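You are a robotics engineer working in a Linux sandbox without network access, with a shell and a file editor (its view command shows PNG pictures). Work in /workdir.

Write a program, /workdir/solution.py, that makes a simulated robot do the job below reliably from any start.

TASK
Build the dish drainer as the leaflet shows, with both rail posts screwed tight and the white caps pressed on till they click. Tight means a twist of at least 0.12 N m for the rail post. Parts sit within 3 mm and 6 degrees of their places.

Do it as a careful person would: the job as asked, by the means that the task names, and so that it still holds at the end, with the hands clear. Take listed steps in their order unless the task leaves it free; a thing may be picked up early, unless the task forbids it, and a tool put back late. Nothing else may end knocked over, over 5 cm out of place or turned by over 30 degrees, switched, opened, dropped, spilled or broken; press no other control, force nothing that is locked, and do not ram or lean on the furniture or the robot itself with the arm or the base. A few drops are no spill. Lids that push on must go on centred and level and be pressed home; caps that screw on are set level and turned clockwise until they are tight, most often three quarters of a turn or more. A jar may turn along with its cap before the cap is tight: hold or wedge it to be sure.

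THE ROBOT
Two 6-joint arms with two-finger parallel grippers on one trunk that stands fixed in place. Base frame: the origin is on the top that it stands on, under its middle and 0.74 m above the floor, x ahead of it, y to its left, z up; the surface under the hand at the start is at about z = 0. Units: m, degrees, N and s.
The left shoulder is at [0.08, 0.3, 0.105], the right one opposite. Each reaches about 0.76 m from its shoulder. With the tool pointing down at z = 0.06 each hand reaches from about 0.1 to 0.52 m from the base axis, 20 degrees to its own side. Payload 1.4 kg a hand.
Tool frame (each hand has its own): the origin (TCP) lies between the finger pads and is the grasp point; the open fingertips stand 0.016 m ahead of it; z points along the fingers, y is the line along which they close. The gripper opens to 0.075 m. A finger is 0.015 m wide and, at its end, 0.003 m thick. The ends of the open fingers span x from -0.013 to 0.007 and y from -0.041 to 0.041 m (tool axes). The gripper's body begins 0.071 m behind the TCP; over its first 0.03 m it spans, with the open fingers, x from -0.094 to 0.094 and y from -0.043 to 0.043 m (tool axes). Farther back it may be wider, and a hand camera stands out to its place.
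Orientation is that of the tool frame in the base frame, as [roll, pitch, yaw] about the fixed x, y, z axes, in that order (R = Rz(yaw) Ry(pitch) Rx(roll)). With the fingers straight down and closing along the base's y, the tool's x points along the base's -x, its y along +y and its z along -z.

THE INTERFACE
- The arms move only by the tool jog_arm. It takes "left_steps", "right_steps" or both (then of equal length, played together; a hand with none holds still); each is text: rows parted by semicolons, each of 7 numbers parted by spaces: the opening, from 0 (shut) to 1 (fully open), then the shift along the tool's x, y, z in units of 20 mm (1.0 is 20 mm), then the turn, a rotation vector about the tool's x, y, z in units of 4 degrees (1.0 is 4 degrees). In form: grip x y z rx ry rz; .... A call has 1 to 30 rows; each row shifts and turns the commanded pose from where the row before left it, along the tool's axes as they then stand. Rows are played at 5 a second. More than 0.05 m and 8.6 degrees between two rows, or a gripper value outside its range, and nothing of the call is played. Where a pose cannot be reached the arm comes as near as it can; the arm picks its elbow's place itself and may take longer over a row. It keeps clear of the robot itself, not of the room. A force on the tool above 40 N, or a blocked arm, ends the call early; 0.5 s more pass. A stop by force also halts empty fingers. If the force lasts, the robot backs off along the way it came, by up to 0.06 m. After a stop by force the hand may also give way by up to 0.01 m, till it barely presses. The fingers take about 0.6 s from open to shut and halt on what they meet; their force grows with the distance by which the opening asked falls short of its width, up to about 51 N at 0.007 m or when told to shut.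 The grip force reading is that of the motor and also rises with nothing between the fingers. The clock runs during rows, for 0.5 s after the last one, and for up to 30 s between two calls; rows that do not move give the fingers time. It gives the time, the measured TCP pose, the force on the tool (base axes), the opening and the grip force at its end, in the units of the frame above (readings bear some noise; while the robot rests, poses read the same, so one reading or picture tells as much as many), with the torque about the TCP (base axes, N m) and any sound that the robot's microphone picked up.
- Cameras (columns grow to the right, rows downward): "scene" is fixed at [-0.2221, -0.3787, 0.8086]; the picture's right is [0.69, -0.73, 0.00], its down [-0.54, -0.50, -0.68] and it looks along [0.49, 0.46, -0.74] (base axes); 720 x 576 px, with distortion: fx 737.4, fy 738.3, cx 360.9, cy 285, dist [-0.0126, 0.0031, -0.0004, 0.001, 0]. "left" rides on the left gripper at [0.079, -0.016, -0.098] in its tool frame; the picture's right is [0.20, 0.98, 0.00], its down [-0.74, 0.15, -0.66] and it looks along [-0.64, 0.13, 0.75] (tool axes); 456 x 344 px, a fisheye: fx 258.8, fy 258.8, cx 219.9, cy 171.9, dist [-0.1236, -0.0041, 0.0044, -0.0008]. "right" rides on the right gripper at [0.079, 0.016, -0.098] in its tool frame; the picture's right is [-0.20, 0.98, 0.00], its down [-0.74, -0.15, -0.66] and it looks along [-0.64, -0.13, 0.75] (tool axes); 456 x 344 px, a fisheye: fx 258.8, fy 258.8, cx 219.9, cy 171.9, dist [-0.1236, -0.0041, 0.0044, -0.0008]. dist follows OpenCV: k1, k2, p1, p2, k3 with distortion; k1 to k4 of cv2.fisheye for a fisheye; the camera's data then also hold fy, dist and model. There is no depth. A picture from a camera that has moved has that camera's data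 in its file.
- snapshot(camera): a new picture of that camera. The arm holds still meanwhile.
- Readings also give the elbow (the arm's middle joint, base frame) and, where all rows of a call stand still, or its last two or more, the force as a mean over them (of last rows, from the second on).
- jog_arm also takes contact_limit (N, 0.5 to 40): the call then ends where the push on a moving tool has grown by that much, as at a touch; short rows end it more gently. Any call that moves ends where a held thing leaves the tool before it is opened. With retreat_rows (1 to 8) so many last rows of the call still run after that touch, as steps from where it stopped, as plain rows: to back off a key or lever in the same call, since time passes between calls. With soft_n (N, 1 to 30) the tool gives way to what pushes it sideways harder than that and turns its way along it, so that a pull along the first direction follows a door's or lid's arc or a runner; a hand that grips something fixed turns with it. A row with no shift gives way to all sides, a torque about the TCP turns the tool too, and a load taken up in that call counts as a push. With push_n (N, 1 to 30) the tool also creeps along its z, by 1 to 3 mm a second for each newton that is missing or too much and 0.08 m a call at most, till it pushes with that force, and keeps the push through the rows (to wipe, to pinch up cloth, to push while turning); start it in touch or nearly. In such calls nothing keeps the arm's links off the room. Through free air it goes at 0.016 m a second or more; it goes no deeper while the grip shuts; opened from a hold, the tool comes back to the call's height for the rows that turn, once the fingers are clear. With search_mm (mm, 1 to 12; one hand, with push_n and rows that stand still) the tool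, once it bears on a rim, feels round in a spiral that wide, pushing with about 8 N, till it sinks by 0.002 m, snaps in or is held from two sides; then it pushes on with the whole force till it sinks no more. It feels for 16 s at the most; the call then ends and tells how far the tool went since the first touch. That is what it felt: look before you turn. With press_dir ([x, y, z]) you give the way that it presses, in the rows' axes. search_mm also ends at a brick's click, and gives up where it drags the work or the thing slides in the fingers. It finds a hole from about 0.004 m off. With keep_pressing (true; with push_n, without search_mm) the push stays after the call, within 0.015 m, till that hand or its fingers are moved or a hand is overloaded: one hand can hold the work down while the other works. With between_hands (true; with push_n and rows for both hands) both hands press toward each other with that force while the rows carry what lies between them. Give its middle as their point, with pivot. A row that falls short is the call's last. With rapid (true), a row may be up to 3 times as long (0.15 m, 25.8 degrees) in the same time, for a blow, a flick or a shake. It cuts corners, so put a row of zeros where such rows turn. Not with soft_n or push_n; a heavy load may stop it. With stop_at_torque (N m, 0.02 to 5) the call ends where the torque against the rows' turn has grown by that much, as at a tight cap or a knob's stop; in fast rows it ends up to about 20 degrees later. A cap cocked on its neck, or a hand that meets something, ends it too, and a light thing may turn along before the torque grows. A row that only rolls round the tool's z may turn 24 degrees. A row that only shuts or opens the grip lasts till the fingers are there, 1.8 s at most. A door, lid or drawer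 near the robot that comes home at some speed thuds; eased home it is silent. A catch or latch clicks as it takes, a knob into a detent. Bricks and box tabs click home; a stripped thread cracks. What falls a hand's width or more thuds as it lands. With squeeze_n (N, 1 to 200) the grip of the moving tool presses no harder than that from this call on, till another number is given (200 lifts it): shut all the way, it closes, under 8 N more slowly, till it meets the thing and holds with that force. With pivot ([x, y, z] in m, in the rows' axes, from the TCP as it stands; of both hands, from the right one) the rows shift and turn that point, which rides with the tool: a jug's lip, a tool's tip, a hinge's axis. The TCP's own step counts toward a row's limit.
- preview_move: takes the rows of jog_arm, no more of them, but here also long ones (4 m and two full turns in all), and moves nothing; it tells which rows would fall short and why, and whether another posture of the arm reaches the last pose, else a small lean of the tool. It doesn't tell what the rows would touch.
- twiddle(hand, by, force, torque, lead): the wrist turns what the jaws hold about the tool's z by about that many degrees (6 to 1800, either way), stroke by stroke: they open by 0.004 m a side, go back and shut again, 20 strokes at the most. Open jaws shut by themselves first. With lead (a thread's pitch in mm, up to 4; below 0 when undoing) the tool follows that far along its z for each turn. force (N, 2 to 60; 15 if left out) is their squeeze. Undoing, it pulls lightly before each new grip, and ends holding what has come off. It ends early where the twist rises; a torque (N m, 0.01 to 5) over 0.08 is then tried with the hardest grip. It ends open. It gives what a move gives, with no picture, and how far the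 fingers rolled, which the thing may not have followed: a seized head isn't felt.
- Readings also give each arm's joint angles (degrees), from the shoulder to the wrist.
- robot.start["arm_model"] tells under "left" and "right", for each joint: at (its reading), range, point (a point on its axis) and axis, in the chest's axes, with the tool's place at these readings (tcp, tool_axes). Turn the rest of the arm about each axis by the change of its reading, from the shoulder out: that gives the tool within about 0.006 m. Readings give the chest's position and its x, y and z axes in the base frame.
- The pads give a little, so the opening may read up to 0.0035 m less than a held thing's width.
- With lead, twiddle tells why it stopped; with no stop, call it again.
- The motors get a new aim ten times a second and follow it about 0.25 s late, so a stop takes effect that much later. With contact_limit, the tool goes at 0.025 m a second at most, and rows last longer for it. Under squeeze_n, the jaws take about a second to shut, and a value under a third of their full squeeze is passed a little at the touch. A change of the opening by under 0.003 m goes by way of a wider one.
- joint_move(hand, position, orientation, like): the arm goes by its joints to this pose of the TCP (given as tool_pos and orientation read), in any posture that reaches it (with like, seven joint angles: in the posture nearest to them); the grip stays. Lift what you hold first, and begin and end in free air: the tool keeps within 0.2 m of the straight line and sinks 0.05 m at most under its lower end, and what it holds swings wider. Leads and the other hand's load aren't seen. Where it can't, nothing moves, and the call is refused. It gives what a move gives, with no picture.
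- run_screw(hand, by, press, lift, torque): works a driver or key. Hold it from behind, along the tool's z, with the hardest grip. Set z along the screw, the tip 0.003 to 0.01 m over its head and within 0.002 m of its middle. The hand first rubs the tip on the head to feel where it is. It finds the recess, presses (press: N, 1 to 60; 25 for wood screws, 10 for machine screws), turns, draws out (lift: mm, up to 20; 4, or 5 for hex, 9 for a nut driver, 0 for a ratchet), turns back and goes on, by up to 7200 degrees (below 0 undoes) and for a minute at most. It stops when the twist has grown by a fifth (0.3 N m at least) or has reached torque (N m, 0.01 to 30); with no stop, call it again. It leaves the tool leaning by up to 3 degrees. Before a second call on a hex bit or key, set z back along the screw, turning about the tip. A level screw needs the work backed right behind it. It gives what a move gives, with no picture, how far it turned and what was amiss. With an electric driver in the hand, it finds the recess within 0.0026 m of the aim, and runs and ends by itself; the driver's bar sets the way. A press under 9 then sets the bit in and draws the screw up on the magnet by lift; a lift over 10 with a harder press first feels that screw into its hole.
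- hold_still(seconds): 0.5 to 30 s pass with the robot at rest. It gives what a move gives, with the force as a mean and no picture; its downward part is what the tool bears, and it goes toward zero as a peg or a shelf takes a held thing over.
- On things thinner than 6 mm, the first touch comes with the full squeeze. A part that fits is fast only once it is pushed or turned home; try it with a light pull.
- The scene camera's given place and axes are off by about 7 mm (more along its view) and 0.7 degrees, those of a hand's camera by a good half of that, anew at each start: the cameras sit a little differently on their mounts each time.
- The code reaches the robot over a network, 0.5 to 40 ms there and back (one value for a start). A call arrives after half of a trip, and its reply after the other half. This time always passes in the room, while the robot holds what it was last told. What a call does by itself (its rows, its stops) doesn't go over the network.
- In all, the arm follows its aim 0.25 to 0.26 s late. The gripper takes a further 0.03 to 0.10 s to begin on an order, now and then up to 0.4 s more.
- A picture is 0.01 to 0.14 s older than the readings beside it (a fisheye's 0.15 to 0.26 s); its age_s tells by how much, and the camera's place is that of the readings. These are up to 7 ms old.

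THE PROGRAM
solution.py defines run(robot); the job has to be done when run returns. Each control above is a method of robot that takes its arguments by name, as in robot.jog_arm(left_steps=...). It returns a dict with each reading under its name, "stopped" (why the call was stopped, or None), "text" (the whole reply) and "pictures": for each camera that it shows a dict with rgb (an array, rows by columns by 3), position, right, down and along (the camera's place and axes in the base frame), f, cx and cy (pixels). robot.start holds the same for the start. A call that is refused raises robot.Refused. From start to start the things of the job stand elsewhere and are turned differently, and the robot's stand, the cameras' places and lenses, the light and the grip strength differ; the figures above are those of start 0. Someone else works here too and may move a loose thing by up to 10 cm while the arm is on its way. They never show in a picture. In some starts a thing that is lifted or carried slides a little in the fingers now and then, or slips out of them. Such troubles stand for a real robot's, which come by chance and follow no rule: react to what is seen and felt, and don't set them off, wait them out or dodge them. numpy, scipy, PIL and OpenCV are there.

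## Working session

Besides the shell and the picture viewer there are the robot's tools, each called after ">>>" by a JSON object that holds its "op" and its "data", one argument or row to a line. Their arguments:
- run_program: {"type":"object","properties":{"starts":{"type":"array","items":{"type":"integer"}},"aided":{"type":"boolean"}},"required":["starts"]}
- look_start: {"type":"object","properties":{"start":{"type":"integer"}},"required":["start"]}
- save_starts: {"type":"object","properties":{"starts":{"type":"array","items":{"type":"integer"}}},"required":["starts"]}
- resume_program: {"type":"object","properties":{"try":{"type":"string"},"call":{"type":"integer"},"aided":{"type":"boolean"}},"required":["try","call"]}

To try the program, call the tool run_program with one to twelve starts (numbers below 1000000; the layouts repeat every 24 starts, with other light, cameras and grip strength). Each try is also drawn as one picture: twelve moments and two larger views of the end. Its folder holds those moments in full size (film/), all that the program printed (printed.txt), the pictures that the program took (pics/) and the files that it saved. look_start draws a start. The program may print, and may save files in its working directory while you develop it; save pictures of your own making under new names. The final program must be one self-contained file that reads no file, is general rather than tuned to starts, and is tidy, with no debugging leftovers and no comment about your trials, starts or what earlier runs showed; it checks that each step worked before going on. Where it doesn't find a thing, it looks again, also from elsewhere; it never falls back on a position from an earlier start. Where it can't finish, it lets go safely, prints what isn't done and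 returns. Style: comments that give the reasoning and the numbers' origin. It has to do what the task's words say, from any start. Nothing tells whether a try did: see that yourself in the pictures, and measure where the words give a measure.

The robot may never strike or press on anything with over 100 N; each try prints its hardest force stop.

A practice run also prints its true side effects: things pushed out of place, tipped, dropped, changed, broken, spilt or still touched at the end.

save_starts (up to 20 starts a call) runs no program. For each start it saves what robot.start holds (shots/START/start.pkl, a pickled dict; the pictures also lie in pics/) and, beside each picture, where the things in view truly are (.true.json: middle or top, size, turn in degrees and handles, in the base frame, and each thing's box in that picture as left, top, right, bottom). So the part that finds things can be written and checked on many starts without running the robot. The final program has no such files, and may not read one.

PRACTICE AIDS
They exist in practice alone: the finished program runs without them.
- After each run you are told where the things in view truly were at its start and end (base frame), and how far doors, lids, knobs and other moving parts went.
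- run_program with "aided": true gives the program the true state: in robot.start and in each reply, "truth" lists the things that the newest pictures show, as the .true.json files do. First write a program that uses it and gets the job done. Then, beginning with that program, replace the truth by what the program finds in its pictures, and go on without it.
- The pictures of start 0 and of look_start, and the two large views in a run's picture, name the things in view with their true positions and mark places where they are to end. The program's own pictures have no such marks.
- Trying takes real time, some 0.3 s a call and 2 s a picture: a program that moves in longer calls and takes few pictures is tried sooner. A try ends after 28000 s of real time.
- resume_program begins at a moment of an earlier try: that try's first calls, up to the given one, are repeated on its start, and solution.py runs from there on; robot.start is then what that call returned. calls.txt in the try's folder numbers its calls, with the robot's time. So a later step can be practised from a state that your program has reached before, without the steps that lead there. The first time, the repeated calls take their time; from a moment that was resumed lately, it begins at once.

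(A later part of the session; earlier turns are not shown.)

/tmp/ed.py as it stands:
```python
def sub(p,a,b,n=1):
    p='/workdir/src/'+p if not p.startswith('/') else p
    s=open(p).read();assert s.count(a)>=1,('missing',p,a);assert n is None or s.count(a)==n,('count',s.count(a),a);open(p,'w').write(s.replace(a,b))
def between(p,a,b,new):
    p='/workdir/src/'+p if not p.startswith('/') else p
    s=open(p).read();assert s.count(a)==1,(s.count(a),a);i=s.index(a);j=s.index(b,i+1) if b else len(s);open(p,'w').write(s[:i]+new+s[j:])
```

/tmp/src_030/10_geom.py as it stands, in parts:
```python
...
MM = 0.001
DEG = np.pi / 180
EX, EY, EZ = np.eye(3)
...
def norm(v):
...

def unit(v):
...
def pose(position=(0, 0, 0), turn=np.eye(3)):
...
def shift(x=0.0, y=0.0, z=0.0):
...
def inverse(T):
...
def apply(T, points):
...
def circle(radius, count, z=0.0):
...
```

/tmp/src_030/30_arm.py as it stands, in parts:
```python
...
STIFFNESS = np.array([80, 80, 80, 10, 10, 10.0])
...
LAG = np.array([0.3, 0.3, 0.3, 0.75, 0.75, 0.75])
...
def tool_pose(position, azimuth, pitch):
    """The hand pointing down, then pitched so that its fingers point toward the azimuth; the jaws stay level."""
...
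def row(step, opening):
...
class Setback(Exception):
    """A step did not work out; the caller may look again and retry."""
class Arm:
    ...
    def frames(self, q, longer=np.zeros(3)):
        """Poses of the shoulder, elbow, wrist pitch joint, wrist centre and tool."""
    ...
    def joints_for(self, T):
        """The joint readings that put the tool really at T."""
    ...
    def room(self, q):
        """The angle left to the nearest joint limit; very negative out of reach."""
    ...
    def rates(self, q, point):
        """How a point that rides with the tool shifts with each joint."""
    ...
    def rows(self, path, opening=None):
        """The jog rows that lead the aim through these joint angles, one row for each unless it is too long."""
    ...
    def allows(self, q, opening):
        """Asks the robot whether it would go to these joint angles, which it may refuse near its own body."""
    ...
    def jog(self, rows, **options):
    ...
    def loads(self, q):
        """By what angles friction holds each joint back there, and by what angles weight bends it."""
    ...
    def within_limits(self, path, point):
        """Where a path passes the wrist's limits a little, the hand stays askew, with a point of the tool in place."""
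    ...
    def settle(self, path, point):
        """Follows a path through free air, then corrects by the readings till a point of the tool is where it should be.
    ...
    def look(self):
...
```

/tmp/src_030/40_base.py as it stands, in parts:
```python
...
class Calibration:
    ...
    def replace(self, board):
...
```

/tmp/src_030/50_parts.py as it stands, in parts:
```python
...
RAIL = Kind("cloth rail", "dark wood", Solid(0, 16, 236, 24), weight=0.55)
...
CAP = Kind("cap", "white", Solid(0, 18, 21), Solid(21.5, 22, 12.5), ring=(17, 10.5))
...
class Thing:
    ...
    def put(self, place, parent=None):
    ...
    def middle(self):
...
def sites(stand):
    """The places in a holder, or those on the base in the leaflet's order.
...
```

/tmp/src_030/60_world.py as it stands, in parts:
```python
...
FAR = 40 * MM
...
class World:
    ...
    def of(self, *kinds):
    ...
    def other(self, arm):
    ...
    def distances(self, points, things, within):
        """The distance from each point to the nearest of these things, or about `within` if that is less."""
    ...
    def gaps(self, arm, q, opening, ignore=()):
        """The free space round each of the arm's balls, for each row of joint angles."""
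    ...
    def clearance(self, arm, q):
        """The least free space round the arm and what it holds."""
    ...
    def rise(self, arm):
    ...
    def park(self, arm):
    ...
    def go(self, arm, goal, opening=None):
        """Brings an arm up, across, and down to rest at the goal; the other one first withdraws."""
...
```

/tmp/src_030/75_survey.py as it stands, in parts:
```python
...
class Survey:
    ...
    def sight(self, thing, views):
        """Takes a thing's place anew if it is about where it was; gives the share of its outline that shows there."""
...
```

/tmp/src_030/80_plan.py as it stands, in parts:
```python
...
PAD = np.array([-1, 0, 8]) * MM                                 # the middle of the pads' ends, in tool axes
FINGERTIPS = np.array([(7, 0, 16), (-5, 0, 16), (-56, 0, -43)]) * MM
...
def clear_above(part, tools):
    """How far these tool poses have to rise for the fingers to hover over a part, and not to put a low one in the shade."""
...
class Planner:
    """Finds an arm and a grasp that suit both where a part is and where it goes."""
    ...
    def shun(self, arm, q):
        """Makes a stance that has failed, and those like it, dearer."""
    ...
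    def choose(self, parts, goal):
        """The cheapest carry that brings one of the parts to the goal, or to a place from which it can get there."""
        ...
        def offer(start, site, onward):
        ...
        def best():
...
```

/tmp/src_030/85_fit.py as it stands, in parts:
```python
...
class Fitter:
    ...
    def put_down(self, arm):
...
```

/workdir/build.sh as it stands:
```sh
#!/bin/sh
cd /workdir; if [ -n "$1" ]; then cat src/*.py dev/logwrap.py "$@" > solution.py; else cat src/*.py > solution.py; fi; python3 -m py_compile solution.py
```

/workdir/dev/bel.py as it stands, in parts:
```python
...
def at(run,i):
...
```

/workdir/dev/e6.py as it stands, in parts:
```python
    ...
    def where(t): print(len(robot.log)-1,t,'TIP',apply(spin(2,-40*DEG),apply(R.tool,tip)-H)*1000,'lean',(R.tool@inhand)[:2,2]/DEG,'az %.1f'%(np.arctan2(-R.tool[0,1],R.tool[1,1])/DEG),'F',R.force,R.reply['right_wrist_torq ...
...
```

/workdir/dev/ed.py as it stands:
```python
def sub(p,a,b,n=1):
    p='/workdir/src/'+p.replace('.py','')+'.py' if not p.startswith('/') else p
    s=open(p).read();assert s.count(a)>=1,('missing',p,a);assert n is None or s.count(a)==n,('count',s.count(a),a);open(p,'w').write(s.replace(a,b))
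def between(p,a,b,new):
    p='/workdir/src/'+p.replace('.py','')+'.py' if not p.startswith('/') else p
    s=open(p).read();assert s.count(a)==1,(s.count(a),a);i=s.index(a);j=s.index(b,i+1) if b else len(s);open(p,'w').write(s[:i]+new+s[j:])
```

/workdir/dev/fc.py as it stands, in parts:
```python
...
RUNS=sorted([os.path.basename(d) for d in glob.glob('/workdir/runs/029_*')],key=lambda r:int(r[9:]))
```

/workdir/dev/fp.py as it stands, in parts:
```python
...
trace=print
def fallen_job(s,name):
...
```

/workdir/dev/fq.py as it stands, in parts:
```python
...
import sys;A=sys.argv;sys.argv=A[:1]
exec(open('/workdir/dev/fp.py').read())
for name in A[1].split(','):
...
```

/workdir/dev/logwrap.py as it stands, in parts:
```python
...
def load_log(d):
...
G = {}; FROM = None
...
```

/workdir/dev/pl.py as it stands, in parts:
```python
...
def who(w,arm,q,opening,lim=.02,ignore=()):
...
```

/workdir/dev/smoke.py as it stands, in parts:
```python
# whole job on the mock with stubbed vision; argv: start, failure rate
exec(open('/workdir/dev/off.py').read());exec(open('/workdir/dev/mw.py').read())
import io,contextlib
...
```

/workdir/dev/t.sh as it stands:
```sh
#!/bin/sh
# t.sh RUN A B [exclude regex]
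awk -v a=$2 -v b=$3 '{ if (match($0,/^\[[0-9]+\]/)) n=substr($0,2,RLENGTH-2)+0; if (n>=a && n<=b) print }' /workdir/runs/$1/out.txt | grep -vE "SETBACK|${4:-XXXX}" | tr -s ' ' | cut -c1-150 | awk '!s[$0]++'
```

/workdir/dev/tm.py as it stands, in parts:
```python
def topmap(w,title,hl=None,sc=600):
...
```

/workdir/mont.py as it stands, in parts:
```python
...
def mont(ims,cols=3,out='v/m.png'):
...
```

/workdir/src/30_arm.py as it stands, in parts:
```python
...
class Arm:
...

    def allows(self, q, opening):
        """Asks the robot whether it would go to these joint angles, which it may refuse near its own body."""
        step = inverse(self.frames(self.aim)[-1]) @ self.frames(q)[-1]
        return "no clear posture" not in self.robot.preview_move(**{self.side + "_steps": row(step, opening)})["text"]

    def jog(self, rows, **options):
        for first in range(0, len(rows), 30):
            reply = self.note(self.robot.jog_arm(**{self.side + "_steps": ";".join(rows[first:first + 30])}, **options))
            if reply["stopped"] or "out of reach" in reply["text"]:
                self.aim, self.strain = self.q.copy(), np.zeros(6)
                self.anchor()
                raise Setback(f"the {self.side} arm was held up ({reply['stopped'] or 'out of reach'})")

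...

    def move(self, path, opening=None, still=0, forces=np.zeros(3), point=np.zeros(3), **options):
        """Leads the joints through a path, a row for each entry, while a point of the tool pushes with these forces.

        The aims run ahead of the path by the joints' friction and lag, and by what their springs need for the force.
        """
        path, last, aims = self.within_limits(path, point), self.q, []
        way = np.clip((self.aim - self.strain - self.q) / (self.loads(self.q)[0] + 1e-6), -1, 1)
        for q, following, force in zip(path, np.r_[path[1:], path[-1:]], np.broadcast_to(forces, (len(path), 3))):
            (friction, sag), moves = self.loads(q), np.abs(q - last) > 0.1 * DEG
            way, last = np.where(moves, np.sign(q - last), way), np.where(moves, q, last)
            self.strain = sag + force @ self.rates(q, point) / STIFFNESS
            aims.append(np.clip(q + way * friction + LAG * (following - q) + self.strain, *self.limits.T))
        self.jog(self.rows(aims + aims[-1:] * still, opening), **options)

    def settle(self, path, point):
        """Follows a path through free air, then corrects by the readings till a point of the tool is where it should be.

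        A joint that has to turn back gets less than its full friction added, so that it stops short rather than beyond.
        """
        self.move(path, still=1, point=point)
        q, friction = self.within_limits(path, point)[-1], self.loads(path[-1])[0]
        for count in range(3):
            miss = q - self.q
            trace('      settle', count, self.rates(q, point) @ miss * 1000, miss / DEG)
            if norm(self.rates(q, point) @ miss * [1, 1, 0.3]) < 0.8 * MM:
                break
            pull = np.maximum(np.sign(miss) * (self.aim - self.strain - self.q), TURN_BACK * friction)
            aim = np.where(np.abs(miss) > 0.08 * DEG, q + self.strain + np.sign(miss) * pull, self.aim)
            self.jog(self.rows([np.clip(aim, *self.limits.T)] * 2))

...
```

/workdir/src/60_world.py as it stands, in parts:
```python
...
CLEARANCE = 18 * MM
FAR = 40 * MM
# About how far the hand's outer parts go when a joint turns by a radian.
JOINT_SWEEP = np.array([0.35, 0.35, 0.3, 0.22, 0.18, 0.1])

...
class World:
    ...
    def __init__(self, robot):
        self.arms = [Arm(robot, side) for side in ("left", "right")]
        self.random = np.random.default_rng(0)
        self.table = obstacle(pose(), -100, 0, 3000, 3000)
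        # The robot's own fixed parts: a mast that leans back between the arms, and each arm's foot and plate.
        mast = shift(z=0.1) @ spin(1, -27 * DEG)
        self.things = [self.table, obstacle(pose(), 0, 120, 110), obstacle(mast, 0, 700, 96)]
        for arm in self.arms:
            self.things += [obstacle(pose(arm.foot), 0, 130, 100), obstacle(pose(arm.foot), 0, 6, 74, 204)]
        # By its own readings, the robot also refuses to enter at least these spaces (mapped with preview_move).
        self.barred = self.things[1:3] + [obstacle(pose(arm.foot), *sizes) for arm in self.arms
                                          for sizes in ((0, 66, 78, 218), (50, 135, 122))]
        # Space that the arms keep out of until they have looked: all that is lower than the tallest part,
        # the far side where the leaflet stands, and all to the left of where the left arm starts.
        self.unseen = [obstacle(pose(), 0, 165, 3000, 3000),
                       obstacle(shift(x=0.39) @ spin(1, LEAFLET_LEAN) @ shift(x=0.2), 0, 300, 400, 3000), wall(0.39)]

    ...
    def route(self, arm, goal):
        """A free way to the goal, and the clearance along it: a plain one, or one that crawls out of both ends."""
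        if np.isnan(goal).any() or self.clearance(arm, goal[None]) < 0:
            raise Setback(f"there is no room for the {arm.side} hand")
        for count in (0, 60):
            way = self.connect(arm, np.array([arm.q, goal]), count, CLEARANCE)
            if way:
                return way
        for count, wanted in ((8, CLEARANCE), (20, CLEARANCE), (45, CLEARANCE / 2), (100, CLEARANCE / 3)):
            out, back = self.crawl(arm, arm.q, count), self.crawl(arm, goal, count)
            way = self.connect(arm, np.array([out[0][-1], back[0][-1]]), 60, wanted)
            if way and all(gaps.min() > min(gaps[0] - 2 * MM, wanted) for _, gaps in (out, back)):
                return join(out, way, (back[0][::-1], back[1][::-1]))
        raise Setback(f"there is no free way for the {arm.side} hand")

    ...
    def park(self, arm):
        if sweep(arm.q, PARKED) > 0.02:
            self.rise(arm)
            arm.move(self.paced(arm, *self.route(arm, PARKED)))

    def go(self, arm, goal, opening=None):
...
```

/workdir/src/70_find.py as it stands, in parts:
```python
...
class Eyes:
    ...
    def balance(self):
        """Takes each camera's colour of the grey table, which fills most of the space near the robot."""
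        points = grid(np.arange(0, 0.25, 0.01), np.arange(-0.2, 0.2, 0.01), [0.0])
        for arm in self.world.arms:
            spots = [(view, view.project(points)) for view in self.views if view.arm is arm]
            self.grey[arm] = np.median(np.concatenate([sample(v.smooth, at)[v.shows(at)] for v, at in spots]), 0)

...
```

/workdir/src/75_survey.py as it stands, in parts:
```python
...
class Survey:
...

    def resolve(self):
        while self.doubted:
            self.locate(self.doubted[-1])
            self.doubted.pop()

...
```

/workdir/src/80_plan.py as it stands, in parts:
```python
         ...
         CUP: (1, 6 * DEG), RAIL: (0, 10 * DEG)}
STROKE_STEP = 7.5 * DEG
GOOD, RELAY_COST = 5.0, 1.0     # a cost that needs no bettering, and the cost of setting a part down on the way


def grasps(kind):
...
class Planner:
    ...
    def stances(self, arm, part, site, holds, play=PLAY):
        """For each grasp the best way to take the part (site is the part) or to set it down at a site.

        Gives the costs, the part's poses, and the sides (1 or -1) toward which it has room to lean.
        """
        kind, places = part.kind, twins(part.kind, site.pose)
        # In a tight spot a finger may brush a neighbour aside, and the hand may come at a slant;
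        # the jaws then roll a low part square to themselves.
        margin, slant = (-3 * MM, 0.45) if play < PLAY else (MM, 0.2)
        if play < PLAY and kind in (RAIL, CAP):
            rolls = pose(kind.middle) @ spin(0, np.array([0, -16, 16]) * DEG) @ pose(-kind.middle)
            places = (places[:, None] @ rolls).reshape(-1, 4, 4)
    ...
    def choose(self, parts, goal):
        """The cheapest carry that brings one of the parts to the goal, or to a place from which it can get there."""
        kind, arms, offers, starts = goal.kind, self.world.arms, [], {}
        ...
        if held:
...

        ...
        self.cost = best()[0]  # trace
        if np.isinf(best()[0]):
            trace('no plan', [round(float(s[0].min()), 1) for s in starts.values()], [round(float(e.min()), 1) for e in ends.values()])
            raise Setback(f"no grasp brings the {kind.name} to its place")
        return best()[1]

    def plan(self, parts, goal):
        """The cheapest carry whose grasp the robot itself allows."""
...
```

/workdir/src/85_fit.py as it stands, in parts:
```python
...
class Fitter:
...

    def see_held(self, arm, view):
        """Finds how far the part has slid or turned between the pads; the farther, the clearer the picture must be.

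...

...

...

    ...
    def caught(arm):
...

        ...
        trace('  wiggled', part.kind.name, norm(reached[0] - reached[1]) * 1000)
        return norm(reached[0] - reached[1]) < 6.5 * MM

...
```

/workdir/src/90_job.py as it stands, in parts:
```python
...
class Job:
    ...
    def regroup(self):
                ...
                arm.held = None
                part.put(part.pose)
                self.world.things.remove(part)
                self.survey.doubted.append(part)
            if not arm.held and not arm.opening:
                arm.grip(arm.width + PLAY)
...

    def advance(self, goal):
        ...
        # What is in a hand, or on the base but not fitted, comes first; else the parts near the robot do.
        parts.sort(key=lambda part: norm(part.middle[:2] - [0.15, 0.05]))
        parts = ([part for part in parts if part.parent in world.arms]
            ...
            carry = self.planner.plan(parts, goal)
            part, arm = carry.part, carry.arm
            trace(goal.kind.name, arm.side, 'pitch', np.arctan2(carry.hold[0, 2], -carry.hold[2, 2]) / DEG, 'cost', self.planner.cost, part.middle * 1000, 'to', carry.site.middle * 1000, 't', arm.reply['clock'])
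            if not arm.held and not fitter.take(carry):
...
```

```bash
cd /workdir && dev/t.sh 030_start13 738 830 'settle|guess|base [0-9]|sight (holder|cut|cloth)' | head -70; echo; dev/t.sh 030_start20 815 850 'settle|guess|base [0-9]|sight (holder|cut|cloth)'
```

```text
[743] sight cap 0.79 [ 23.03 -74.3 8.86] [-0.66 0.67] [ 0. -0.]
[743] sight cap 0.96 [ 0.54 -189.57 8.84] [-0.97 -0.39] [-0. 0.]
[744] cap right pitch 10.00 cost 7.76 [ 0.54 -189.57 8.84] to [ 127.99 -120.68 9. ] t 1382.80
[748] sight cap 0.91 [ 1.34 -190.71 9.29] [ 0.79 -1.15] [ 0.02 -0.01]
Setback: the right arm was held up (out of reach).
[753] cap right pitch 2.00 cost 7.96 [ 1.34 -190.71 9.29] to [120.67 23.73 9. ] t 1399.50
[757] sight cap 0.91 [ 2.5 -190.25 9.39] [1.17 0.46] [-0.02 0.01]
[762] at [ 1.42 1.56 -1.51] tips 0.24 [-0.9 -0.8 5. ]
[763] gripped 19.80 57.10
[767] held 0.62 [ 0.41 0.13 -0. ] [ 0. -0. -0.03]
[772] cap left pitch 26.00 cost 3.16 [120.67 23.73 9. ] to [349.5 125.51 142. ] t 1376.80
[775] sight cap 0.80 [120.41 22.68 9.52] [-0.25 -1.06] [-0.03 0.07]
[777] at [ 1.08 -0.22 0.81] tips 0.52 [-0.2 1.6 6.5]
[778] gripped 19.80 57.10
[782] base unseen 12 28
[782] held 0.65 [0.28 2.11 0.01] [-0. 0. -0.02]
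[782] offer side 1 (-5, 0) give [-0.93 -0.03 2.29] [7.43 5.2 ] lever 11.42 K [0.06 0. 0.46]
[785] end [-4.82 -0.17 -3.11] [-12. 0.16] [-4.63 0.18 2.8 ]
[786] end [ 23.14 0.58 -11.09] [-15.26 -0.04] [-2.14 -0.1 0.9 ]
[787] end [ 10.36 -1.16 -24.37] [-3.46 0.01] [-4.06 0.4 2.1 ]
[788] pressed 6.00 [ -4.93 2.46 -24.25] [ 2.34 -1.28] [-1.1 1.3 -2.7] False
[792] held 0.54 [-0.15 0.27 0.01] [ 0. 0. -0.01]
[792] offer side 1 (-8, 0) give [-0.94 -0.02 2.28] [7.44 5.2 ] lever 11.60 K [0.06 0. 0.46]
[795] end [-8.06 -0.22 -0.3 ] [-11.9 -0.09] [-3.26 -0.18 2.1 ]
[796] end [13.39 -1.51 -7.76] [-13.52 0.19] [-6.06 -1.13 1.9 ]
[797] end [ 0.88 -1.04 -13.35] [-0.46 0.21] [-3.78 0.91 4.3 ]
[798] pressed 6.00 [ 2.05 -1.72 -2.03] [-0.48 0.24] [ 0.2 -0.5 6.3] True
[810] sight cap 0.91 [ 22.68 -74.92 8.82] [-0.35 -0.62] [ 0. -0.]
[812] cap left pitch -22.00 cost 11.91 [ 22.68 -74.92 8.82] to [290.9 125.68 142. ] t 1488.30
Setback: there is no room for the left hand.
[814] cap left pitch -22.00 cost 11.91 [ 22.68 -74.92 8.82] to [290.9 125.68 142. ] t 1513.50
[816] cap left pitch -22.00 cost 11.91 [ 22.68 -74.92 8.82] to [290.9 125.68 142. ] t 1516.20
[818] cap left pitch -22.00 cost 11.91 [ 22.68 -74.92 8.82] to [290.9 125.68 142. ] t 1518.60
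[820] cap left pitch -22.00 cost 11.91 [ 22.68 -74.92 8.82] to [290.9 125.68 142. ] t 1521.20
[822] cap left pitch -22.00 cost 11.91 [ 22.68 -74.92 8.82] to [290.9 125.68 142. ] t 1523.70
[824] cap left pitch -22.00 cost 11.91 [ 22.68 -74.92 8.82] to [290.9 125.68 142. ] t 1526.50
[826] cap left pitch -22.00 cost 11.91 [ 22.68 -74.92 8.82] to [290.9 125.68 142. ] t 1529.10
[827] GAVE UP cap
[827] END missing 1 1531.50
real 2204 cpu 78

[815] sight cap 0.97 [114.07 202.77 8.74] [ 0.51 -0.15] [0.01 0.08]
[817] refused left [-56.6 -11.87 142.45 64.61 9.42 55.17]
[819] refused left [-50.08 -6.59 140.26 65.36 4.48 49.39]
[820] refused left [-56.6 -11.87 142.45 64.61 9.42 55.17]
[821] refused left [-50.08 -6.59 140.26 65.36 4.48 49.39]
[822] cap left pitch -14.00 cost 20.58 [114.07 202.77 8.74] to [127.35 69.77 9. ] t 1452.10
[825] sight cap 0.69 [112.07 203.21 8.98] [-2. 0.44] [-0. 0.08]
Setback: the left arm was held up (out of reach).
[828] refused left [-57.09 -12.25 142.67 64.84 9.32 55.66]
[829] refused left [-57.09 -12.25 142.67 64.84 9.32 55.66]
[830] refused left [-50.49 -7. 140.54 65.52 4.38 49.78]
[831] refused left [-57.09 -12.25 142.67 64.84 9.32 55.66]
[832] cap left pitch -22.00 cost 30.78 [112.07 203.21 8.98] to [223.24 -59.42 142. ] t 1535.40
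[836] sight cap 0.91 [112.51 203.5 9.92] [0.44 0.29] [-0.04 0.06]
[839] refused left [-34.18 -11.88 144.78 61.6 -8.72 31.12]
[840] refused left [-34.18 -11.88 144.78 61.6 -8.72 31.12]
[841] refused left [-50.35 -7.14 140.4 65.77 4.45 49.68]
[842] refused left [-56.95 -12.39 142.53 65.09 9.39 55.54]
[843] cap left pitch -22.00 cost 33.26 [112.51 203.5 9.92] to [223.24 -59.42 142. ] t 1568.40
[847] sight cap 0.71 [112.46 203.13 10.34] [-0.05 -0.37] [-0.05 0.06]
```

```bash
cd /workdir && cat dev/bel.py | head -30; cat /tmp/rep.log; pgrep -f rep.py | wc -l; python3 - <<'E'
exec(open('/workdir/dev/off.py').read())
for run,c in (('030_start13',(750,751)),('030_start20',(826,837))):
    log=load_log('runs/'+run)
    for k in c: print(k,log[k][0],log[k][2]['text'][:420].replace('\n',' '))
E
```

```text
# exec after off.py: job at the believed state after a call
_C={}
def beliefs(run):
    if run not in _C: _C.clear();log=load_log(rundir(run));_C[run]=log,pickle.load(open(f'/tmp/rep/{run}.pkl','rb')),Job(Logged(None,log[:1]))
    return _C[run]
def at(run,i):
    log,B,job=beliefs(run);b=B[i];w=job.world
    for a,x,g in zip(w.arms,b['arms'],b['grey']): a.__dict__.update(x);a.held=None;a.anchored=True;job.eyes.grey[a]=g
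    def K(k):
        if isinstance(k,str): return globals()[k]
        ss=[Solid(0,1,1) for _ in k];[s.__dict__.update(x) for s,x in zip(ss,k)];return Kind('obstacle',None,*ss)
    w.things=[Thing(K(t[0]),t[1]) for t in b['things']];w.table=w.things[0];w.unseen=[wall(b['unseen'][0])] if len(b['unseen'])==1 else World(job.robot).unseen
    for th,t in zip(w.things,b['things']):
        th.fitted=t[2];p=t[3]
        if isinstance(p,str): p=w.arms[p=='right'];p.held=th
        elif p is not None: p=w.things[p]
        th.put(t[1],p)
    job.survey.base=w.of(BASE)[0];job.eyes.calibration=c=Calibration(w.arms,job.survey.base.pose);job.planner.shunned=[]
    k=max(j for j in B if j<=i and B[j]['cal']);c.state,c.doubt=[x.copy() for x in B[k]['cal']];job.site=b['site']
    return job
def view_at(run,i,state=None):
    job=at(run,i if state is None else state);log=beliefs(run)[0];n,kw,r=log[i];arm=job.world.arms[kw['camera']=='right']
    arm.q,arm.width=[beliefs(run)[1][i]['arms'][arm.side=='right'][k] for k in('q','width')]
    v=arm.view(unpack(r)['pictures'][arm.side],arm.width);v.limbs=limbs(job.world.other(arm))+limbs(arm,arm.q)[:2];v.call=i;return job,v
def overlay(run,i,sc=3,box=None,gamma=.8):
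    job,v=view_at(run,i);w=job.world;base=job.survey.base
    sets=[np.concatenate([v.project(apply(base.pose,hole_outline(h,INSERT_RADIUS if k>12 else HOLE_RADIUS,16)[0])) for k,h in enumerate(HOLES)]+[v.project(apply(base.pose,top_outline(BOARD,.01)[0]))])]
    o=[v.project(t.kind.outline(t.pose,v.eye)[0]) for t in w.things if t.kind in GRIPS or t.kind in SLOTS]
    return show(v,sets+[np.concatenate(o)],sc,box,gamma,text=f'{run[4:]} {i}')
def true_of(run,i,name,near):
3
750 jog_arm clock: 1398.0 left_tool_pos: [0.2378, 0.3012, 0.5521] left_orientation: [27.2, 89.7, 27.8] left_ft_force: [0.4, 0.0, 2.2] left_wrist_torque: [-0.02, 0.02, -0.04] left_gripper_width: 0.0297 left_gripper_force: 0.0 left_joint angles: [3.3, -25.0, 0.0, 45.2, 69.5, 93.9, -0.2] left_elbow: [-0.031, 0.3051, 0.344] right_tool_pos: [-0.0127, -0.1729, 0.0309] right_orientation: [-175.5, 13.8, 2.9] right_ft_force: [-1.8, 0.9, 
751 jog_arm clock: 1398.8 left_tool_pos: [0.2378, 0.3012, 0.5521] left_orientation: [27.4, 89.7, 28.0] left_ft_force: [0.4, -0.8, 1.7] left_wrist_torque: [-0.05, 0.08, -0.04] left_gripper_width: 0.0297 left_gripper_force: 0.0 left_joint angles: [3.3, -25.0, 0.0, 45.2, 69.5, 93.9, -0.2] left_elbow: [-0.031, 0.3051, 0.344] right_tool_pos: [-0.0128, -0.1732, 0.0302] right_orientation: [-175.6, 13.7, 3.0] right_ft_force: [-2.4, 1.4,
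826 jog_arm clock: 1534.7 left_tool_pos: [0.1114, 0.2084, 0.0761] left_orientation: [-180.0, -16.6, 178.3] left_ft_force: [0.3, 0.5, 1.5] left_wrist_torque: [0.03, -0.02, -0.04] left_gripper_width: 0.0308 left_gripper_force: 0.0 left_joint angles: [33.7, -16.8, 0.0, 135.0, 75.9, 81.3, 31.0] left_elbow: [0.013, 0.331, 0.3579] left hand out of reach, approached as far as the arm can: row 1 (row 1: the arm would meet the robot's bo
837 jog_arm clock: 1567.6 left_tool_pos: [0.1104, 0.2085, 0.0766] left_orientation: [-179.5, -24.6, 177.8] left_ft_force: [-1.3, -0.6, 1.4] left_wrist_torque: [0.09, -0.01, 0.01] left_gripper_width: 0.0308 left_gripper_force: 0.0 left_joint angles: [30.5, -9.6, 0.0, 133.6, 77.7, 78.1, 26.2] left_elbow: [0.0391, 0.312, 0.365] left hand out of reach, approached as far as the arm can: row 2 (row 2: the arm would meet the robot's bo
```

```bash
cd /workdir && while pgrep -f "dev/rep.py" >/dev/null; do sleep 5; done; cat /tmp/rep.log; python3 - <<'E'
exec(open('/workdir/dev/pl.py').read());exec(open('/workdir/dev/tm.py').read())
import re
for run,c in (('030_start13',(751,)),('030_start20',(826,837))):
    log=load_log('runs/'+run)
    for k in c: print(k,re.search('.*out of reach.*',log[k][2]['text'])[0][:400])
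ims=[]
for run,k in (('030_start13',811),('030_start20',816),('030_start5',791)):
    job=at(run,k);ims.append(topmap(job.world,run[9:]))
mont(ims,3)
E
```

```text
030_start1 840 876
030_start12 759 798
030_start15 750 786
030_start13 793 828
030_start16 788 824
030_start17 793 829
030_start19 775 811
030_start24 804 841
030_start46 848 884
030_start5 756 793
030_start8 782 817
030_start20 865 901
751 right hand out of reach, approached as far as the arm can: row 1 (row 1: the arm would meet the robot's body; short by 0.005 m and 1.0 degrees)
826 left hand out of reach, approached as far as the arm can: row 1 (row 1: the arm would meet the robot's body; short by 0.003 m and 0.0 degrees)
837 left hand out of reach, approached as far as the arm can: row 2 (row 2: the arm would meet the robot's body; short by 0.012 m and 1.0 degrees)
```

View /workdir/v/m.png

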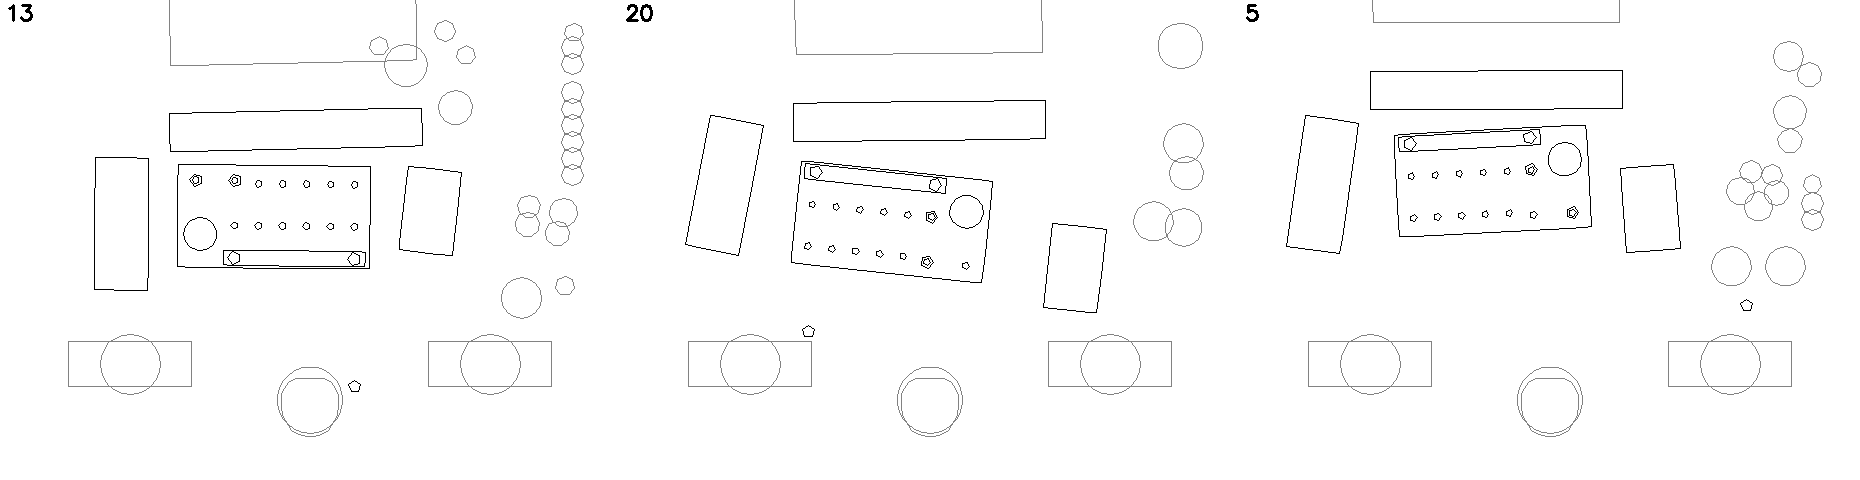

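```bash
cd /workdir && python3 - <<'E'
exec(open('/workdir/dev/pl.py').read())
import re
log=load_log('runs/030_start20')
for k in (817,822): print(k,log[k][2]['text'][-330:].replace('\n',' | '))
for run,k,side in (('030_start20',816,1),('030_start13',811,1),('030_start5',791,1)):
    job=at(run,k);w=job.world;arm=w.arms[side];cap=[c for c in w.of(CAP) if not c.fitted][0];print(run,cap.middle*1000,[np.round(c.middle[:2]*1000) for c in at(run,100).world.of(CAP)])
    job=at(run,k);w=job.world
    d=cap.middle-arm.foot;az=np.arctan2(d[1],d[0]);res=[]
    for a in np.arange(-120,121,15):
      for p in np.arange(-40,50,8):
        T=tool_pose(cap.middle*[1,1,0]+[0,0,.01],az+a*DEG,p*DEG)@pose(-PAD);q=arm.joints_for(T)
        if arm.room(q)>0: res.append((w.gaps(arm,q[None],.031,w.of(CAP))[0].min(),a,p,q))
    for g,a,p,q in sorted(res,key=lambda r:-r[0])[:3]: print(a,p,np.round(q/DEG),who(w,arm,q,.031,.008,w.of(CAP)))
print(arm.limits/DEG,arm.lengths,arm.reach[:3,3])
E
```

```text
817 left hand would fall short: row 1 (row 1: joint 4 at its end (1 is at the shoulder); short by 0.493 m and 83.0 degrees; no clear posture reaches the last pose from here; it does with the tool turned by [1.0, 14.0, 5.0] degrees about the base axes)
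822 left hand would fall short: row 1 (row 1: joint 4 at its end (1 is at the shoulder); short by 0.475 m and 92.0 degrees; another posture of the arm reaches the last pose)
030_start20 [114.07 202.77   8.74] [array([ 149., -126.]), array([112., 205.]), array([ 416., -253.])]
-105 -24 [ 72.  55.  55.  69.  27. -89.] [('obstacle', 0, 0, -50, 'ball', 61, 1.9), ('obstacle', 59, 299, 3, 'ball', 62, 7.9), ('base', 296, 63, 14, 'ball', 56, -0.8), ('plate peg', 252, 163, 57, 'ball', 25, 3.3), ('obstacle', 26, 299, 220, 'ball', 9, 3.3), ('least', 56, -0.8)]
-90 0 [ 79.  64.  31.  85.   2. -81.] [('obstacle', 0, 0, -50, 'ball', 62, 2.5), ('obstacle', 59, 299, 65, 'ball', 9, 4.7), ('least', 31, -1.3)]
-90 -8 [ 77.  66.  28.  87.  10. -79.] [('obstacle', 0, 0, -50, 'ball', 61, 2.2), ('obstacle', 59, 299, 65, 'ball', 9, 3.1), ('obstacle', 26, 299, 220, 'ball', 9, 3.2), ('least', 31, -1.9)]
030_start13 [ 22.68 -74.92   8.82] [array([ 25., -75.]), array([ 199., -138.]), array([   3., -190.])]
-15 48 [111. -42. 165.   7. -19. -18.] [('obstacle', 0, 0, -50, 'ball', 9, -2.3), ('obstacle', 0, 0, 60, 'ball', 56, -0.1), ('obstacle', -158, 0, 411, 'ball', 56, 6.7), ('least', 30, -2.5)]
-90 -40 [ 68.  20. 125.  56.  34. -49.] [('obstacle', 0, 0, -50, 'ball', 87, -3.9), ('obstacle', 0, 0, 60, 'ball', 31, 2.2), ('obstacle', -158, 0, 411, 'ball', 9, -1.0), ('least', 30, -6.0)]
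-120 -40 [ 62.   2. 146.  36.  40. -78.] [('obstacle', 0, 0, -50, 'ball', 87, -3.9), ('obstacle', 0, 0, 60, 'ball', 31, 2.2), ('rail post', 234, -73, 85, 'ball', 8, -1.6), ('least', 31, -7.0)]
030_start5 [ 157.06 -328.26    9.04] [array([ 191., -176.]), array([ 135., -234.]), array([124.,  98.])]
-90 -24 [-63. -11. 149.  60.  17. -45.] [('obstacle', 0, 0, -50, 'ball', 30, 1.9), ('obstacle', 222, -392, 50, 'ball', 21, 2.8), ('least', 13, -1.8)]
-90 -32 [-67.  -1. 146.  61.  21. -39.] [('obstacle', 0, 0, -50, 'ball', 30, 1.9), ('obstacle', 222, -392, 50, 'ball', 21, 3.0), ('least', 13, -4.0)]
-90 -40 [-71.   8. 144.  62.  23. -33.] [('obstacle', 0, 0, -50, 'ball', 56, -3.9), ('obstacle', 59, -300, 3, 'ball', 88, 4.6), ('obstacle', 222, -392, 50, 'ball', 21, 4.6), ('least', 13, -4.6)]
[[-148.    173.  ]
 [ -88.    118.  ]
 [  25.75  175.  ]
 [ -88.     88.  ]
 [ -70.     70.  ]
 [-118.    118.  ]] [0.26 0.25 0.07] [0.04 0.   0.17]
```

```bash
cd /workdir && python3 - <<'E'
exec(open('/workdir/dev/ed.py').read())
# --- arm: aims factored out, allows checks a whole path
between('30_arm',"    def allows(self","    def jog(self",'''    def allows(self, path, opening):
        """Asks the robot whether it would follow a path, which it may refuse near its own body."""
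        steps = inverse(self.frames(self.aim)[-1]) @ self.frames(self.aims(path, path[0])[0])[-1]
        return not any("no clear posture" in self.robot.preview_move(**{self.side + "_steps": row(step, opening)})["text"]
                       for step in steps[::-1])

''')
between('30_arm',"    def move(self","    def settle(self",'''    def aims(self, path, last, way=0, forces=np.zeros(3), point=np.zeros(3)):
        """Aims that run ahead of a path by the joints' friction and lag, and by the strain of their springs, which is also given."""
        aims = []
        for q, following, force in zip(path, np.r_[path[1:], path[-1:]], np.broadcast_to(forces, (len(path), 3))):
            (friction, sag), moves = self.loads(q), np.abs(q - last) > 0.1 * DEG
            way, last = np.where(moves, np.sign(q - last), way), np.where(moves, q, last)
            strain = sag + force @ self.rates(q, point) / STIFFNESS
            aims.append(np.clip(q + way * friction + LAG * (following - q) + strain, *self.limits.T))
        return aims, strain

    def move(self, path, still=0, forces=np.zeros(3), point=np.zeros(3)):
        """Leads the joints through a path, a row for each entry, while a point of the tool pushes with these forces."""
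        way = np.clip((self.aim - self.strain - self.q) / (self.loads(self.q)[0] + 1e-6), -1, 1)
        aims, self.strain = self.aims(self.within_limits(path, point), self.q, way, forces, point)
        self.jog(self.rows(aims + aims[-1:] * still))

''')
sub('60_world',"self.clearance(arm, goal[None]) < 0:","self.clearance(arm, goal[None]) < -BRUSH - MM:")
sub('60_world',"FAR = 40 * MM\n","FAR = 40 * MM\nBRUSH = 3 * MM      # by how much a finger may brush a neighbour aside in a tight spot\n")
sub('60_world',"""        self.rise(arm)
        self.park(self.other(arm))
""","""        self.latest = arm, goal
        self.rise(arm)
        self.park(self.other(arm))
""")
sub('60_world',"        self.random = np.random.default_rng(0)\n","        self.random, self.latest = np.random.default_rng(0), (None, None)\n")
sub('90_job',"""                for arm in self.world.arms:
                    self.planner.shun(arm, arm.q)
""","""                self.planner.shun(*self.world.latest)
""")
sub('80_plan',"""        # In a tight spot a finger may brush a neighbour aside, and the hand may come at a slant;
        # the jaws then roll a low part square to themselves.
        margin, slant = (-3 * MM, 0.45)""","""        # In a tight spot the hand may come at a slant; the jaws then roll a low part square to themselves.
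        margin, slant = (-BRUSH, 0.45)""")
between('80_plan',"    def plan(self","",'''    def allowed(self, arm, tools, opening):
        """Whether the robot itself allows these tool poses; if not, the last one is shunned."""
        self.world.park(self.world.other(arm))
        path = arm.joints_for(tools)
        if arm.room(path).min() > 0 and arm.allows(path, opening + 4 * MM):
            return True
        trace('  refused', arm.side, path[-1] / DEG)
        self.shun(arm, path[-1])
        return False

    def plan(self, parts, goal):
        """The cheapest carry whose grasp the robot allows, or None."""
        for _ in range(20):
            carry = self.choose(parts, goal)
            if not carry or carry.arm.held:
                return carry
            tool = carry.place @ carry.hold
            if self.allowed(carry.arm, shift(z=np.arange(clear_above(carry.part, tool) + 0.014, 0, -0.015)) @ tool, carry.opening):
                return carry
        return None

    def shove(self, part):
        """The arm and the tool poses that push a part toward the open with the fingertips, or topple a rail that is on edge."""
        world, skin, offers = self.world, part.skin, []
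        on_edge, others = part.kind is RAIL and abs(part.pose[2, 1]) > 0.7, [t for t in world.things if t is not part]
        tools = pose(turn=Rotation.from_quat(world.random.normal(size=(40000, 4))).as_matrix())
        # The fingers push flat on or with both their edges, since a corner would slip round the part.
        ways = unit(np.einsum("nij,nj->ni", tools[:, :3, :3], world.random.choice(circle(1, 4), len(tools))) * [1, 1, 0])
        shifts = ways * world.random.uniform(0.025, 0.06, (len(ways), 1))
        gain = norm(part.middle[:2] - OPEN_SPOT) - norm((part.middle + shifts)[:, :2] - OPEN_SPOT)
        apt = (tools[:, 2, 2] < -0.45) & (np.abs(ways @ part.pose[:3, 2]) > 0.9 if on_edge else gain > 0.008)
        tools, ways, shifts, gain = tools[apt], ways[apt], shifts[apt], gain[apt]
        room = np.minimum(world.distances(skin, others, FAR), 4 * MM) - 1.5 * MM
        free = np.all([world.distances(skin + share * shifts[:, None], others, FAR) > room for share in (0.3, 0.6, 1)], (0, 2))
        behind = (world.distances(part.middle - np.arange(0, 0.14, MM)[:, None, None] * ways, [part], FAR) < 16 * MM).sum(0) * MM
        tips = apply(tools, FINGERTIPS[:2]).mean(1) - np.abs(tools[:, 2, :2]).sum(1)[:, None] * 6 * MM * EZ
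        height = skin[:, 2].min() + np.ptp(skin[:, 2]) * (0.75 if on_edge else 0.3)
        starts = pose(np.r_[part.middle[:2], height] - behind[:, None] * ways - tips) @ tools
        paths = np.array([shift(z=share * clear_above(part, starts)) @ starts for share in (1, 0.5, 0)]
                         + [pose(share * (shifts + 8 * MM * ways)) @ starts for share in (0.5, 1)])
        for arm in world.arms:
            cost = np.where(free, 0.0, np.inf)
            for count, poses in enumerate(paths):
                live = np.isfinite(cost)
                if live.any():
                    cost[live] = np.maximum(cost[live], self.strain(arm, poses[live], SHOVE_OPENING, [part] * (count > 2)))
            offers += [(cost[k] - 80 * gain[k], arm, paths[:, k]) for k in np.flatnonzero(np.isfinite(cost))]
        for cost, arm, path in sorted(offers, key=lambda offer: offer[0])[:30]:
            if self.allowed(arm, path, SHOVE_OPENING):
                trace('shove', part.kind.name, len(offers), arm.side, cost, path[2][:3, 3] * 1000, path[4][:3, 3] * 1000, path[2][2, :3])
                return arm, path
        raise Setback(f"the {part.kind.name} is out of reach")
''')
sub('80_plan',"""        if np.isinf(best()[0]):
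            trace('no plan', [round(float(s[0].min()), 1) for s in starts.values()], [round(float(e.min()), 1) for e in ends.values()])
            raise Setback(f"no grasp brings the {kind.name} to its place")
        return best()[1]""","""        if np.isinf(best()[0]): trace('no plan', [round(float(s[0].min()), 1) for s in starts.values()], [round(float(e.min()), 1) for e in ends.values()])  # trace
        return best()[1] if np.isfinite(best()[0]) else None""")
sub('80_plan',"or to a place from which it can get there.\"\"\"","or to a place from which it can get there; or None.\"\"\"")
sub('80_plan',"STROKE_STEP = 7.5 * DEG\n","STROKE_STEP = 7.5 * DEG\nOPEN_SPOT = np.array([0.16, 0.03])      # between the robot and the base, where both hands have room\nSHOVE_OPENING = 8 * MM\n")
sub('85_fit',"    def see_held(self",'''    def shove(self, part):
        """Pushes a part that cannot be gripped as it lies, and has it looked for afterward."""
        (arm, (hover, _, start, _, end)), before = self.planner.shove(part), part.middle
        self.world.go(arm, arm.joints_for(hover), SHOVE_OPENING)
        self.survey.sight(part, [self.eyes.look(arm)])
        amends = np.clip((part.middle - before) * [1, 1, 0], -4 * MM, 4 * MM)
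        arm.settle(arm.joints_for(pose(amends + np.linspace(hover - start, 0, 9)[:, :3, 3]) @ start), PAD)
        self.survey.lose(part)
        arm.move(arm.joints_for(pose(amends + np.outer(np.r_[np.linspace(0, 1, 20), 0.95, 0.9], (end - start)[:3, 3])) @ start))

    def see_held(self''')
sub('75_survey',"    def resolve(self",'''    def lose(self, part):
        """Has a part looked for afresh, with no notion of how it lies."""
        part.put(part.pose)
        self.world.things.remove(part)
        self.doubted.append(part)

    def resolve(self''')
sub('90_job',"""                part.put(part.pose)
                self.world.things.remove(part)
                self.survey.doubted.append(part)
""","""                self.survey.lose(part)
""")
sub('90_job',"[0.15, 0.05]","OPEN_SPOT")
sub('90_job',"""            part, arm = carry.part, carry.arm
""","""            if not carry:
                fitter.put_down(part.parent) if part.parent in world.arms else fitter.shove(part.parent or part)
                return False
            part, arm = carry.part, carry.arm
""")
sub('85_fit',"return norm(reached[0] - reached[1]) < 6.5 * MM","return norm(reached[0] - reached[1]) < 7 * MM")
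E
grep -n "\.move(.*opening\|def circle" -A2 src/*.py | head; ./build.sh dev/k2.py
cat > dev/sh.py <<'E'
import sys;sys.argv=sys.argv[:1]
exec(open('/workdir/dev/fp.py').read());np.set_printoptions(precision=2,suppress=True)
Planner.allowed=lambda *a:True
def chain(job,th,g):
    for k in range(4):
        t=time.time()
        try: arm,path=job.planner.shove(th)
        except Setback as e: print(e);return
        if th.kind is RAIL: return
        d=(path[4]-path[2])[:3,3];th.put(pose(d-unit(d)*.008)@th.pose);c=job.planner.choose([th],g);print('   ',time.time()-t,job.planner.cost)
        if c: return
for run,k in (('030_start20',816),('030_start13',811),('030_start5',791)):
    job=at(run,k);print(run);chain(job,[c for c in job.world.of(CAP) if not c.fitted][0],sites(job.survey.base)[-1])
for s in (22,9): print(s);chain(*fallen_job(s,'cup'))
for r in RUNS:
    if glob.glob(f'/tmp/rep/{r}.pkl'):
        job,th,g=fallen_job(r[9:],'cloth')
        if job and abs(th.pose[2,1])>.7: print(r,th.middle);chain(job,th,g)
E
python3 dev/sh.py
```

```text
src/10_geom.py:85:def circle(radius, count, z=0.0):
src/10_geom.py-86-    a = np.arange(count) * 2 * np.pi / count
src/10_geom.py-87-    return np.stack([radius * np.cos(a), radius * np.sin(a), np.full(count, z)], -1)
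030_start20
shove cap 13 right 1.634657502355183 [121.68 220.57  23.68] [119.57 169.69  23.68] [-0.67  0.32 -0.67]
    0.7691445350646973 3.243893958440641
030_start13
shove cap 43 right -1.6204680399810707 [  3.43 -94.29  23.06] [ 62.12 -66.39  23.06] [ 0.02  0.58 -0.82]
    1.0581514835357666 5.784080719658316
030_start5
the cap is out of reach
22
the cutlery cup is out of reach
9
the cutlery cup is out of reach
029_start1 [0.16 0.32 0.03]
shove cloth rail 1 left -0.7754404591723998 [147.76 341.81  54.21] [184.29 284.85  54.21] [ 0.06 -0.41 -0.91]
029_start17 [0.36 0.39 0.01]
the cloth rail is out of reach
```

```bash
cd /workdir && python3 - <<'E'
exec(open('/workdir/dev/ed.py').read())
sub('80_plan',"[part] * (count > 2)))\n","[part] * (count > 2)))\n                if G.get('dbg'): G['dbg'](world, arm, count, poses, live, cost, part)  # trace\n")
E
./build.sh dev/k2.py; cat > /tmp/a.py <<'E'
src=open('/workdir/dev/sh.py').read();exec(src[:src.index('for run,k')]);import collections;exec(open('/workdir/dev/tm.py').read())
def dbg(w,arm,count,poses,live,cost,part):
    if not live.any(): return
    q=arm.joints_for(poses[live&np.isinf(cost)]) if (live&np.isinf(cost)).any() else np.zeros((0,6));ok=arm.room(q)>2.5*DEG;c=collections.Counter()
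    for x in q[ok][:60]:
        for h in who(w,arm,x,SHOVE_OPENING,.004,[part]*(count>2)):
            if h[0]!='least' and (h[-1]<1 or h[5]<30): c[h[:4]]+=1
    print('  ',arm.side,count,live.sum(),'->',np.isfinite(cost).sum(),'ik ok of failed',ok.sum(),c.most_common(4))
G['dbg']=dbg;ims=[]
job=at('030_start5',791);chain(job,[c for c in job.world.of(CAP) if not c.fitted][0],sites(job.survey.base)[-1])
for s,n in ((22,'cup'),(9,'cup'),(17,'cloth'),(1,'cloth')): print(s);a=fallen_job(s,n);ims.append(topmap(a[0].world,str(s),a[1]));chain(*a)
mont(ims[2:],2)
E
python3 /tmp/a.py
```

```text
   left 0 2785 -> 0 ik ok of failed 149 [(('obstacle', 26, -300, 220), 54), (('obstacle', 59, -300, 65), 39), (('obstacle', 222, -302, 50), 29), (('obstacle', -158, 0, 411), 3)]
   right 0 2785 -> 129 ik ok of failed 1197 [(('obstacle', 59, -300, 65), 28), (('obstacle', 222, -302, 50), 18), (('obstacle', 222, -392, 50), 10), (('obstacle', 322, -347, 50), 2)]
   right 1 129 -> 26 ik ok of failed 103 [(('obstacle', 222, -392, 50), 34), (('obstacle', 222, -302, 50), 15), (('obstacle', 0, 0, -50), 2)]
   right 2 26 -> 2 ik ok of failed 24 [(('obstacle', 0, 0, -50), 7), (('obstacle', 222, -392, 50), 2), (('obstacle', 222, -302, 50), 1)]
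   right 3 2 -> 0 ik ok of failed 2 [(('obstacle', 222, -392, 50), 1)]
the cap is out of reach
22
   left 0 2571 -> 0 ik ok of failed 259 [(('obstacle', 26, -299, 220), 60), (('obstacle', 60, -299, 65), 51), (('obstacle', -158, 0, 411), 11), (('obstacle', 250, -332, 50), 2)]
   right 0 2571 -> 6 ik ok of failed 140 [(('obstacle', 60, -299, 65), 26), (('cutlery cup', 140, -274, 27), 3), (('obstacle', 250, -332, 50), 2), (('obstacle', -158, 0, 411), 1)]
   right 1 6 -> 4 ik ok of failed 2 []
   right 2 4 -> 3 ik ok of failed 1 [(('obstacle', 250, -332, 50), 1)]
   right 3 3 -> 0 ik ok of failed 3 [(('obstacle', 250, -332, 50), 1)]
the cutlery cup is out of reach
9
   left 0 1477 -> 0 ik ok of failed 24 [(('leaflet', 546, 105, 131), 24), (('obstacle', 602, -107, 50), 24), (('obstacle', 575, -104, 50), 22), (('obstacle', 687, 101, 128), 3)]
   right 0 1477 -> 13 ik ok of failed 174 [(('leaflet', 546, 105, 131), 53), (('obstacle', 602, -107, 50), 42), (('obstacle', 575, -104, 50), 31), (('obstacle', 687, 101, 128), 14)]
   right 1 13 -> 1 ik ok of failed 12 [(('cutlery cup', 583, -162, 27), 11), (('obstacle', 575, -104, 50), 5), (('obstacle', 602, -107, 50), 1), (('obstacle', 617, -247, 50), 1)]
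   right 2 1 -> 0 ik ok of failed 1 [(('obstacle', 0, 0, -50), 1), (('cutlery cup', 583, -162, 27), 1)]
the cutlery cup is out of reach
17
   left 0 1561 -> 30 ik ok of failed 653 [(('plate peg', 334, 345, 53), 29), (('plate peg', 379, 342, 53), 22), (('obstacle', 0, 979, 1000), 20), (('plate peg', 331, 291, 53), 17)]
   left 1 30 -> 12 ik ok of failed 18 [(('plate peg', 334, 345, 53), 7), (('plate peg', 379, 342, 53), 6), (('plate peg', 244, 350, 53), 1), (('plate peg', 241, 296, 53), 1)]
   left 2 12 -> 0 ik ok of failed 12 [(('holder of the plate pegs', 288, 320, 11), 12), (('plate peg', 379, 342, 53), 4), (('plate peg', 334, 345, 53), 1)]
   right 0 1561 -> 0 ik ok of failed 11 [(('plate peg', 331, 291, 53), 10), (('plate peg', 334, 345, 53), 10), (('plate peg', 241, 296, 53), 9), (('plate peg', 286, 293, 53), 9)]
the cloth rail is out of reach
1
   left 0 58 -> 7 ik ok of failed 20 [(('obstacle', 59, 300, 65), 8), (('obstacle', 0, 1011, 1000), 6), (('plate peg', 238, 415, 53), 2), (('cloth rail', 155, 317, 26), 1)]
   left 1 7 -> 4 ik ok of failed 3 [(('plate peg', 238, 415, 53), 1)]
   left 2 4 -> 1 ik ok of failed 3 [(('cloth rail', 155, 317, 26), 2), (('base', 362, 194, 14), 1)]
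   left 3 1 -> 1 ik ok of failed 0 []
   left 4 1 -> 1 ik ok of failed 0 []
   right 0 58 -> 0 ik ok of failed 2 [(('obstacle', 26, 300, 220), 2), (('obstacle', 59, 300, 65), 1)]
shove cloth rail 1 left -0.7754404591723998 [147.76 341.81  54.21] [184.29 284.85  54.21] [ 0.06 -0.41 -0.91]
```

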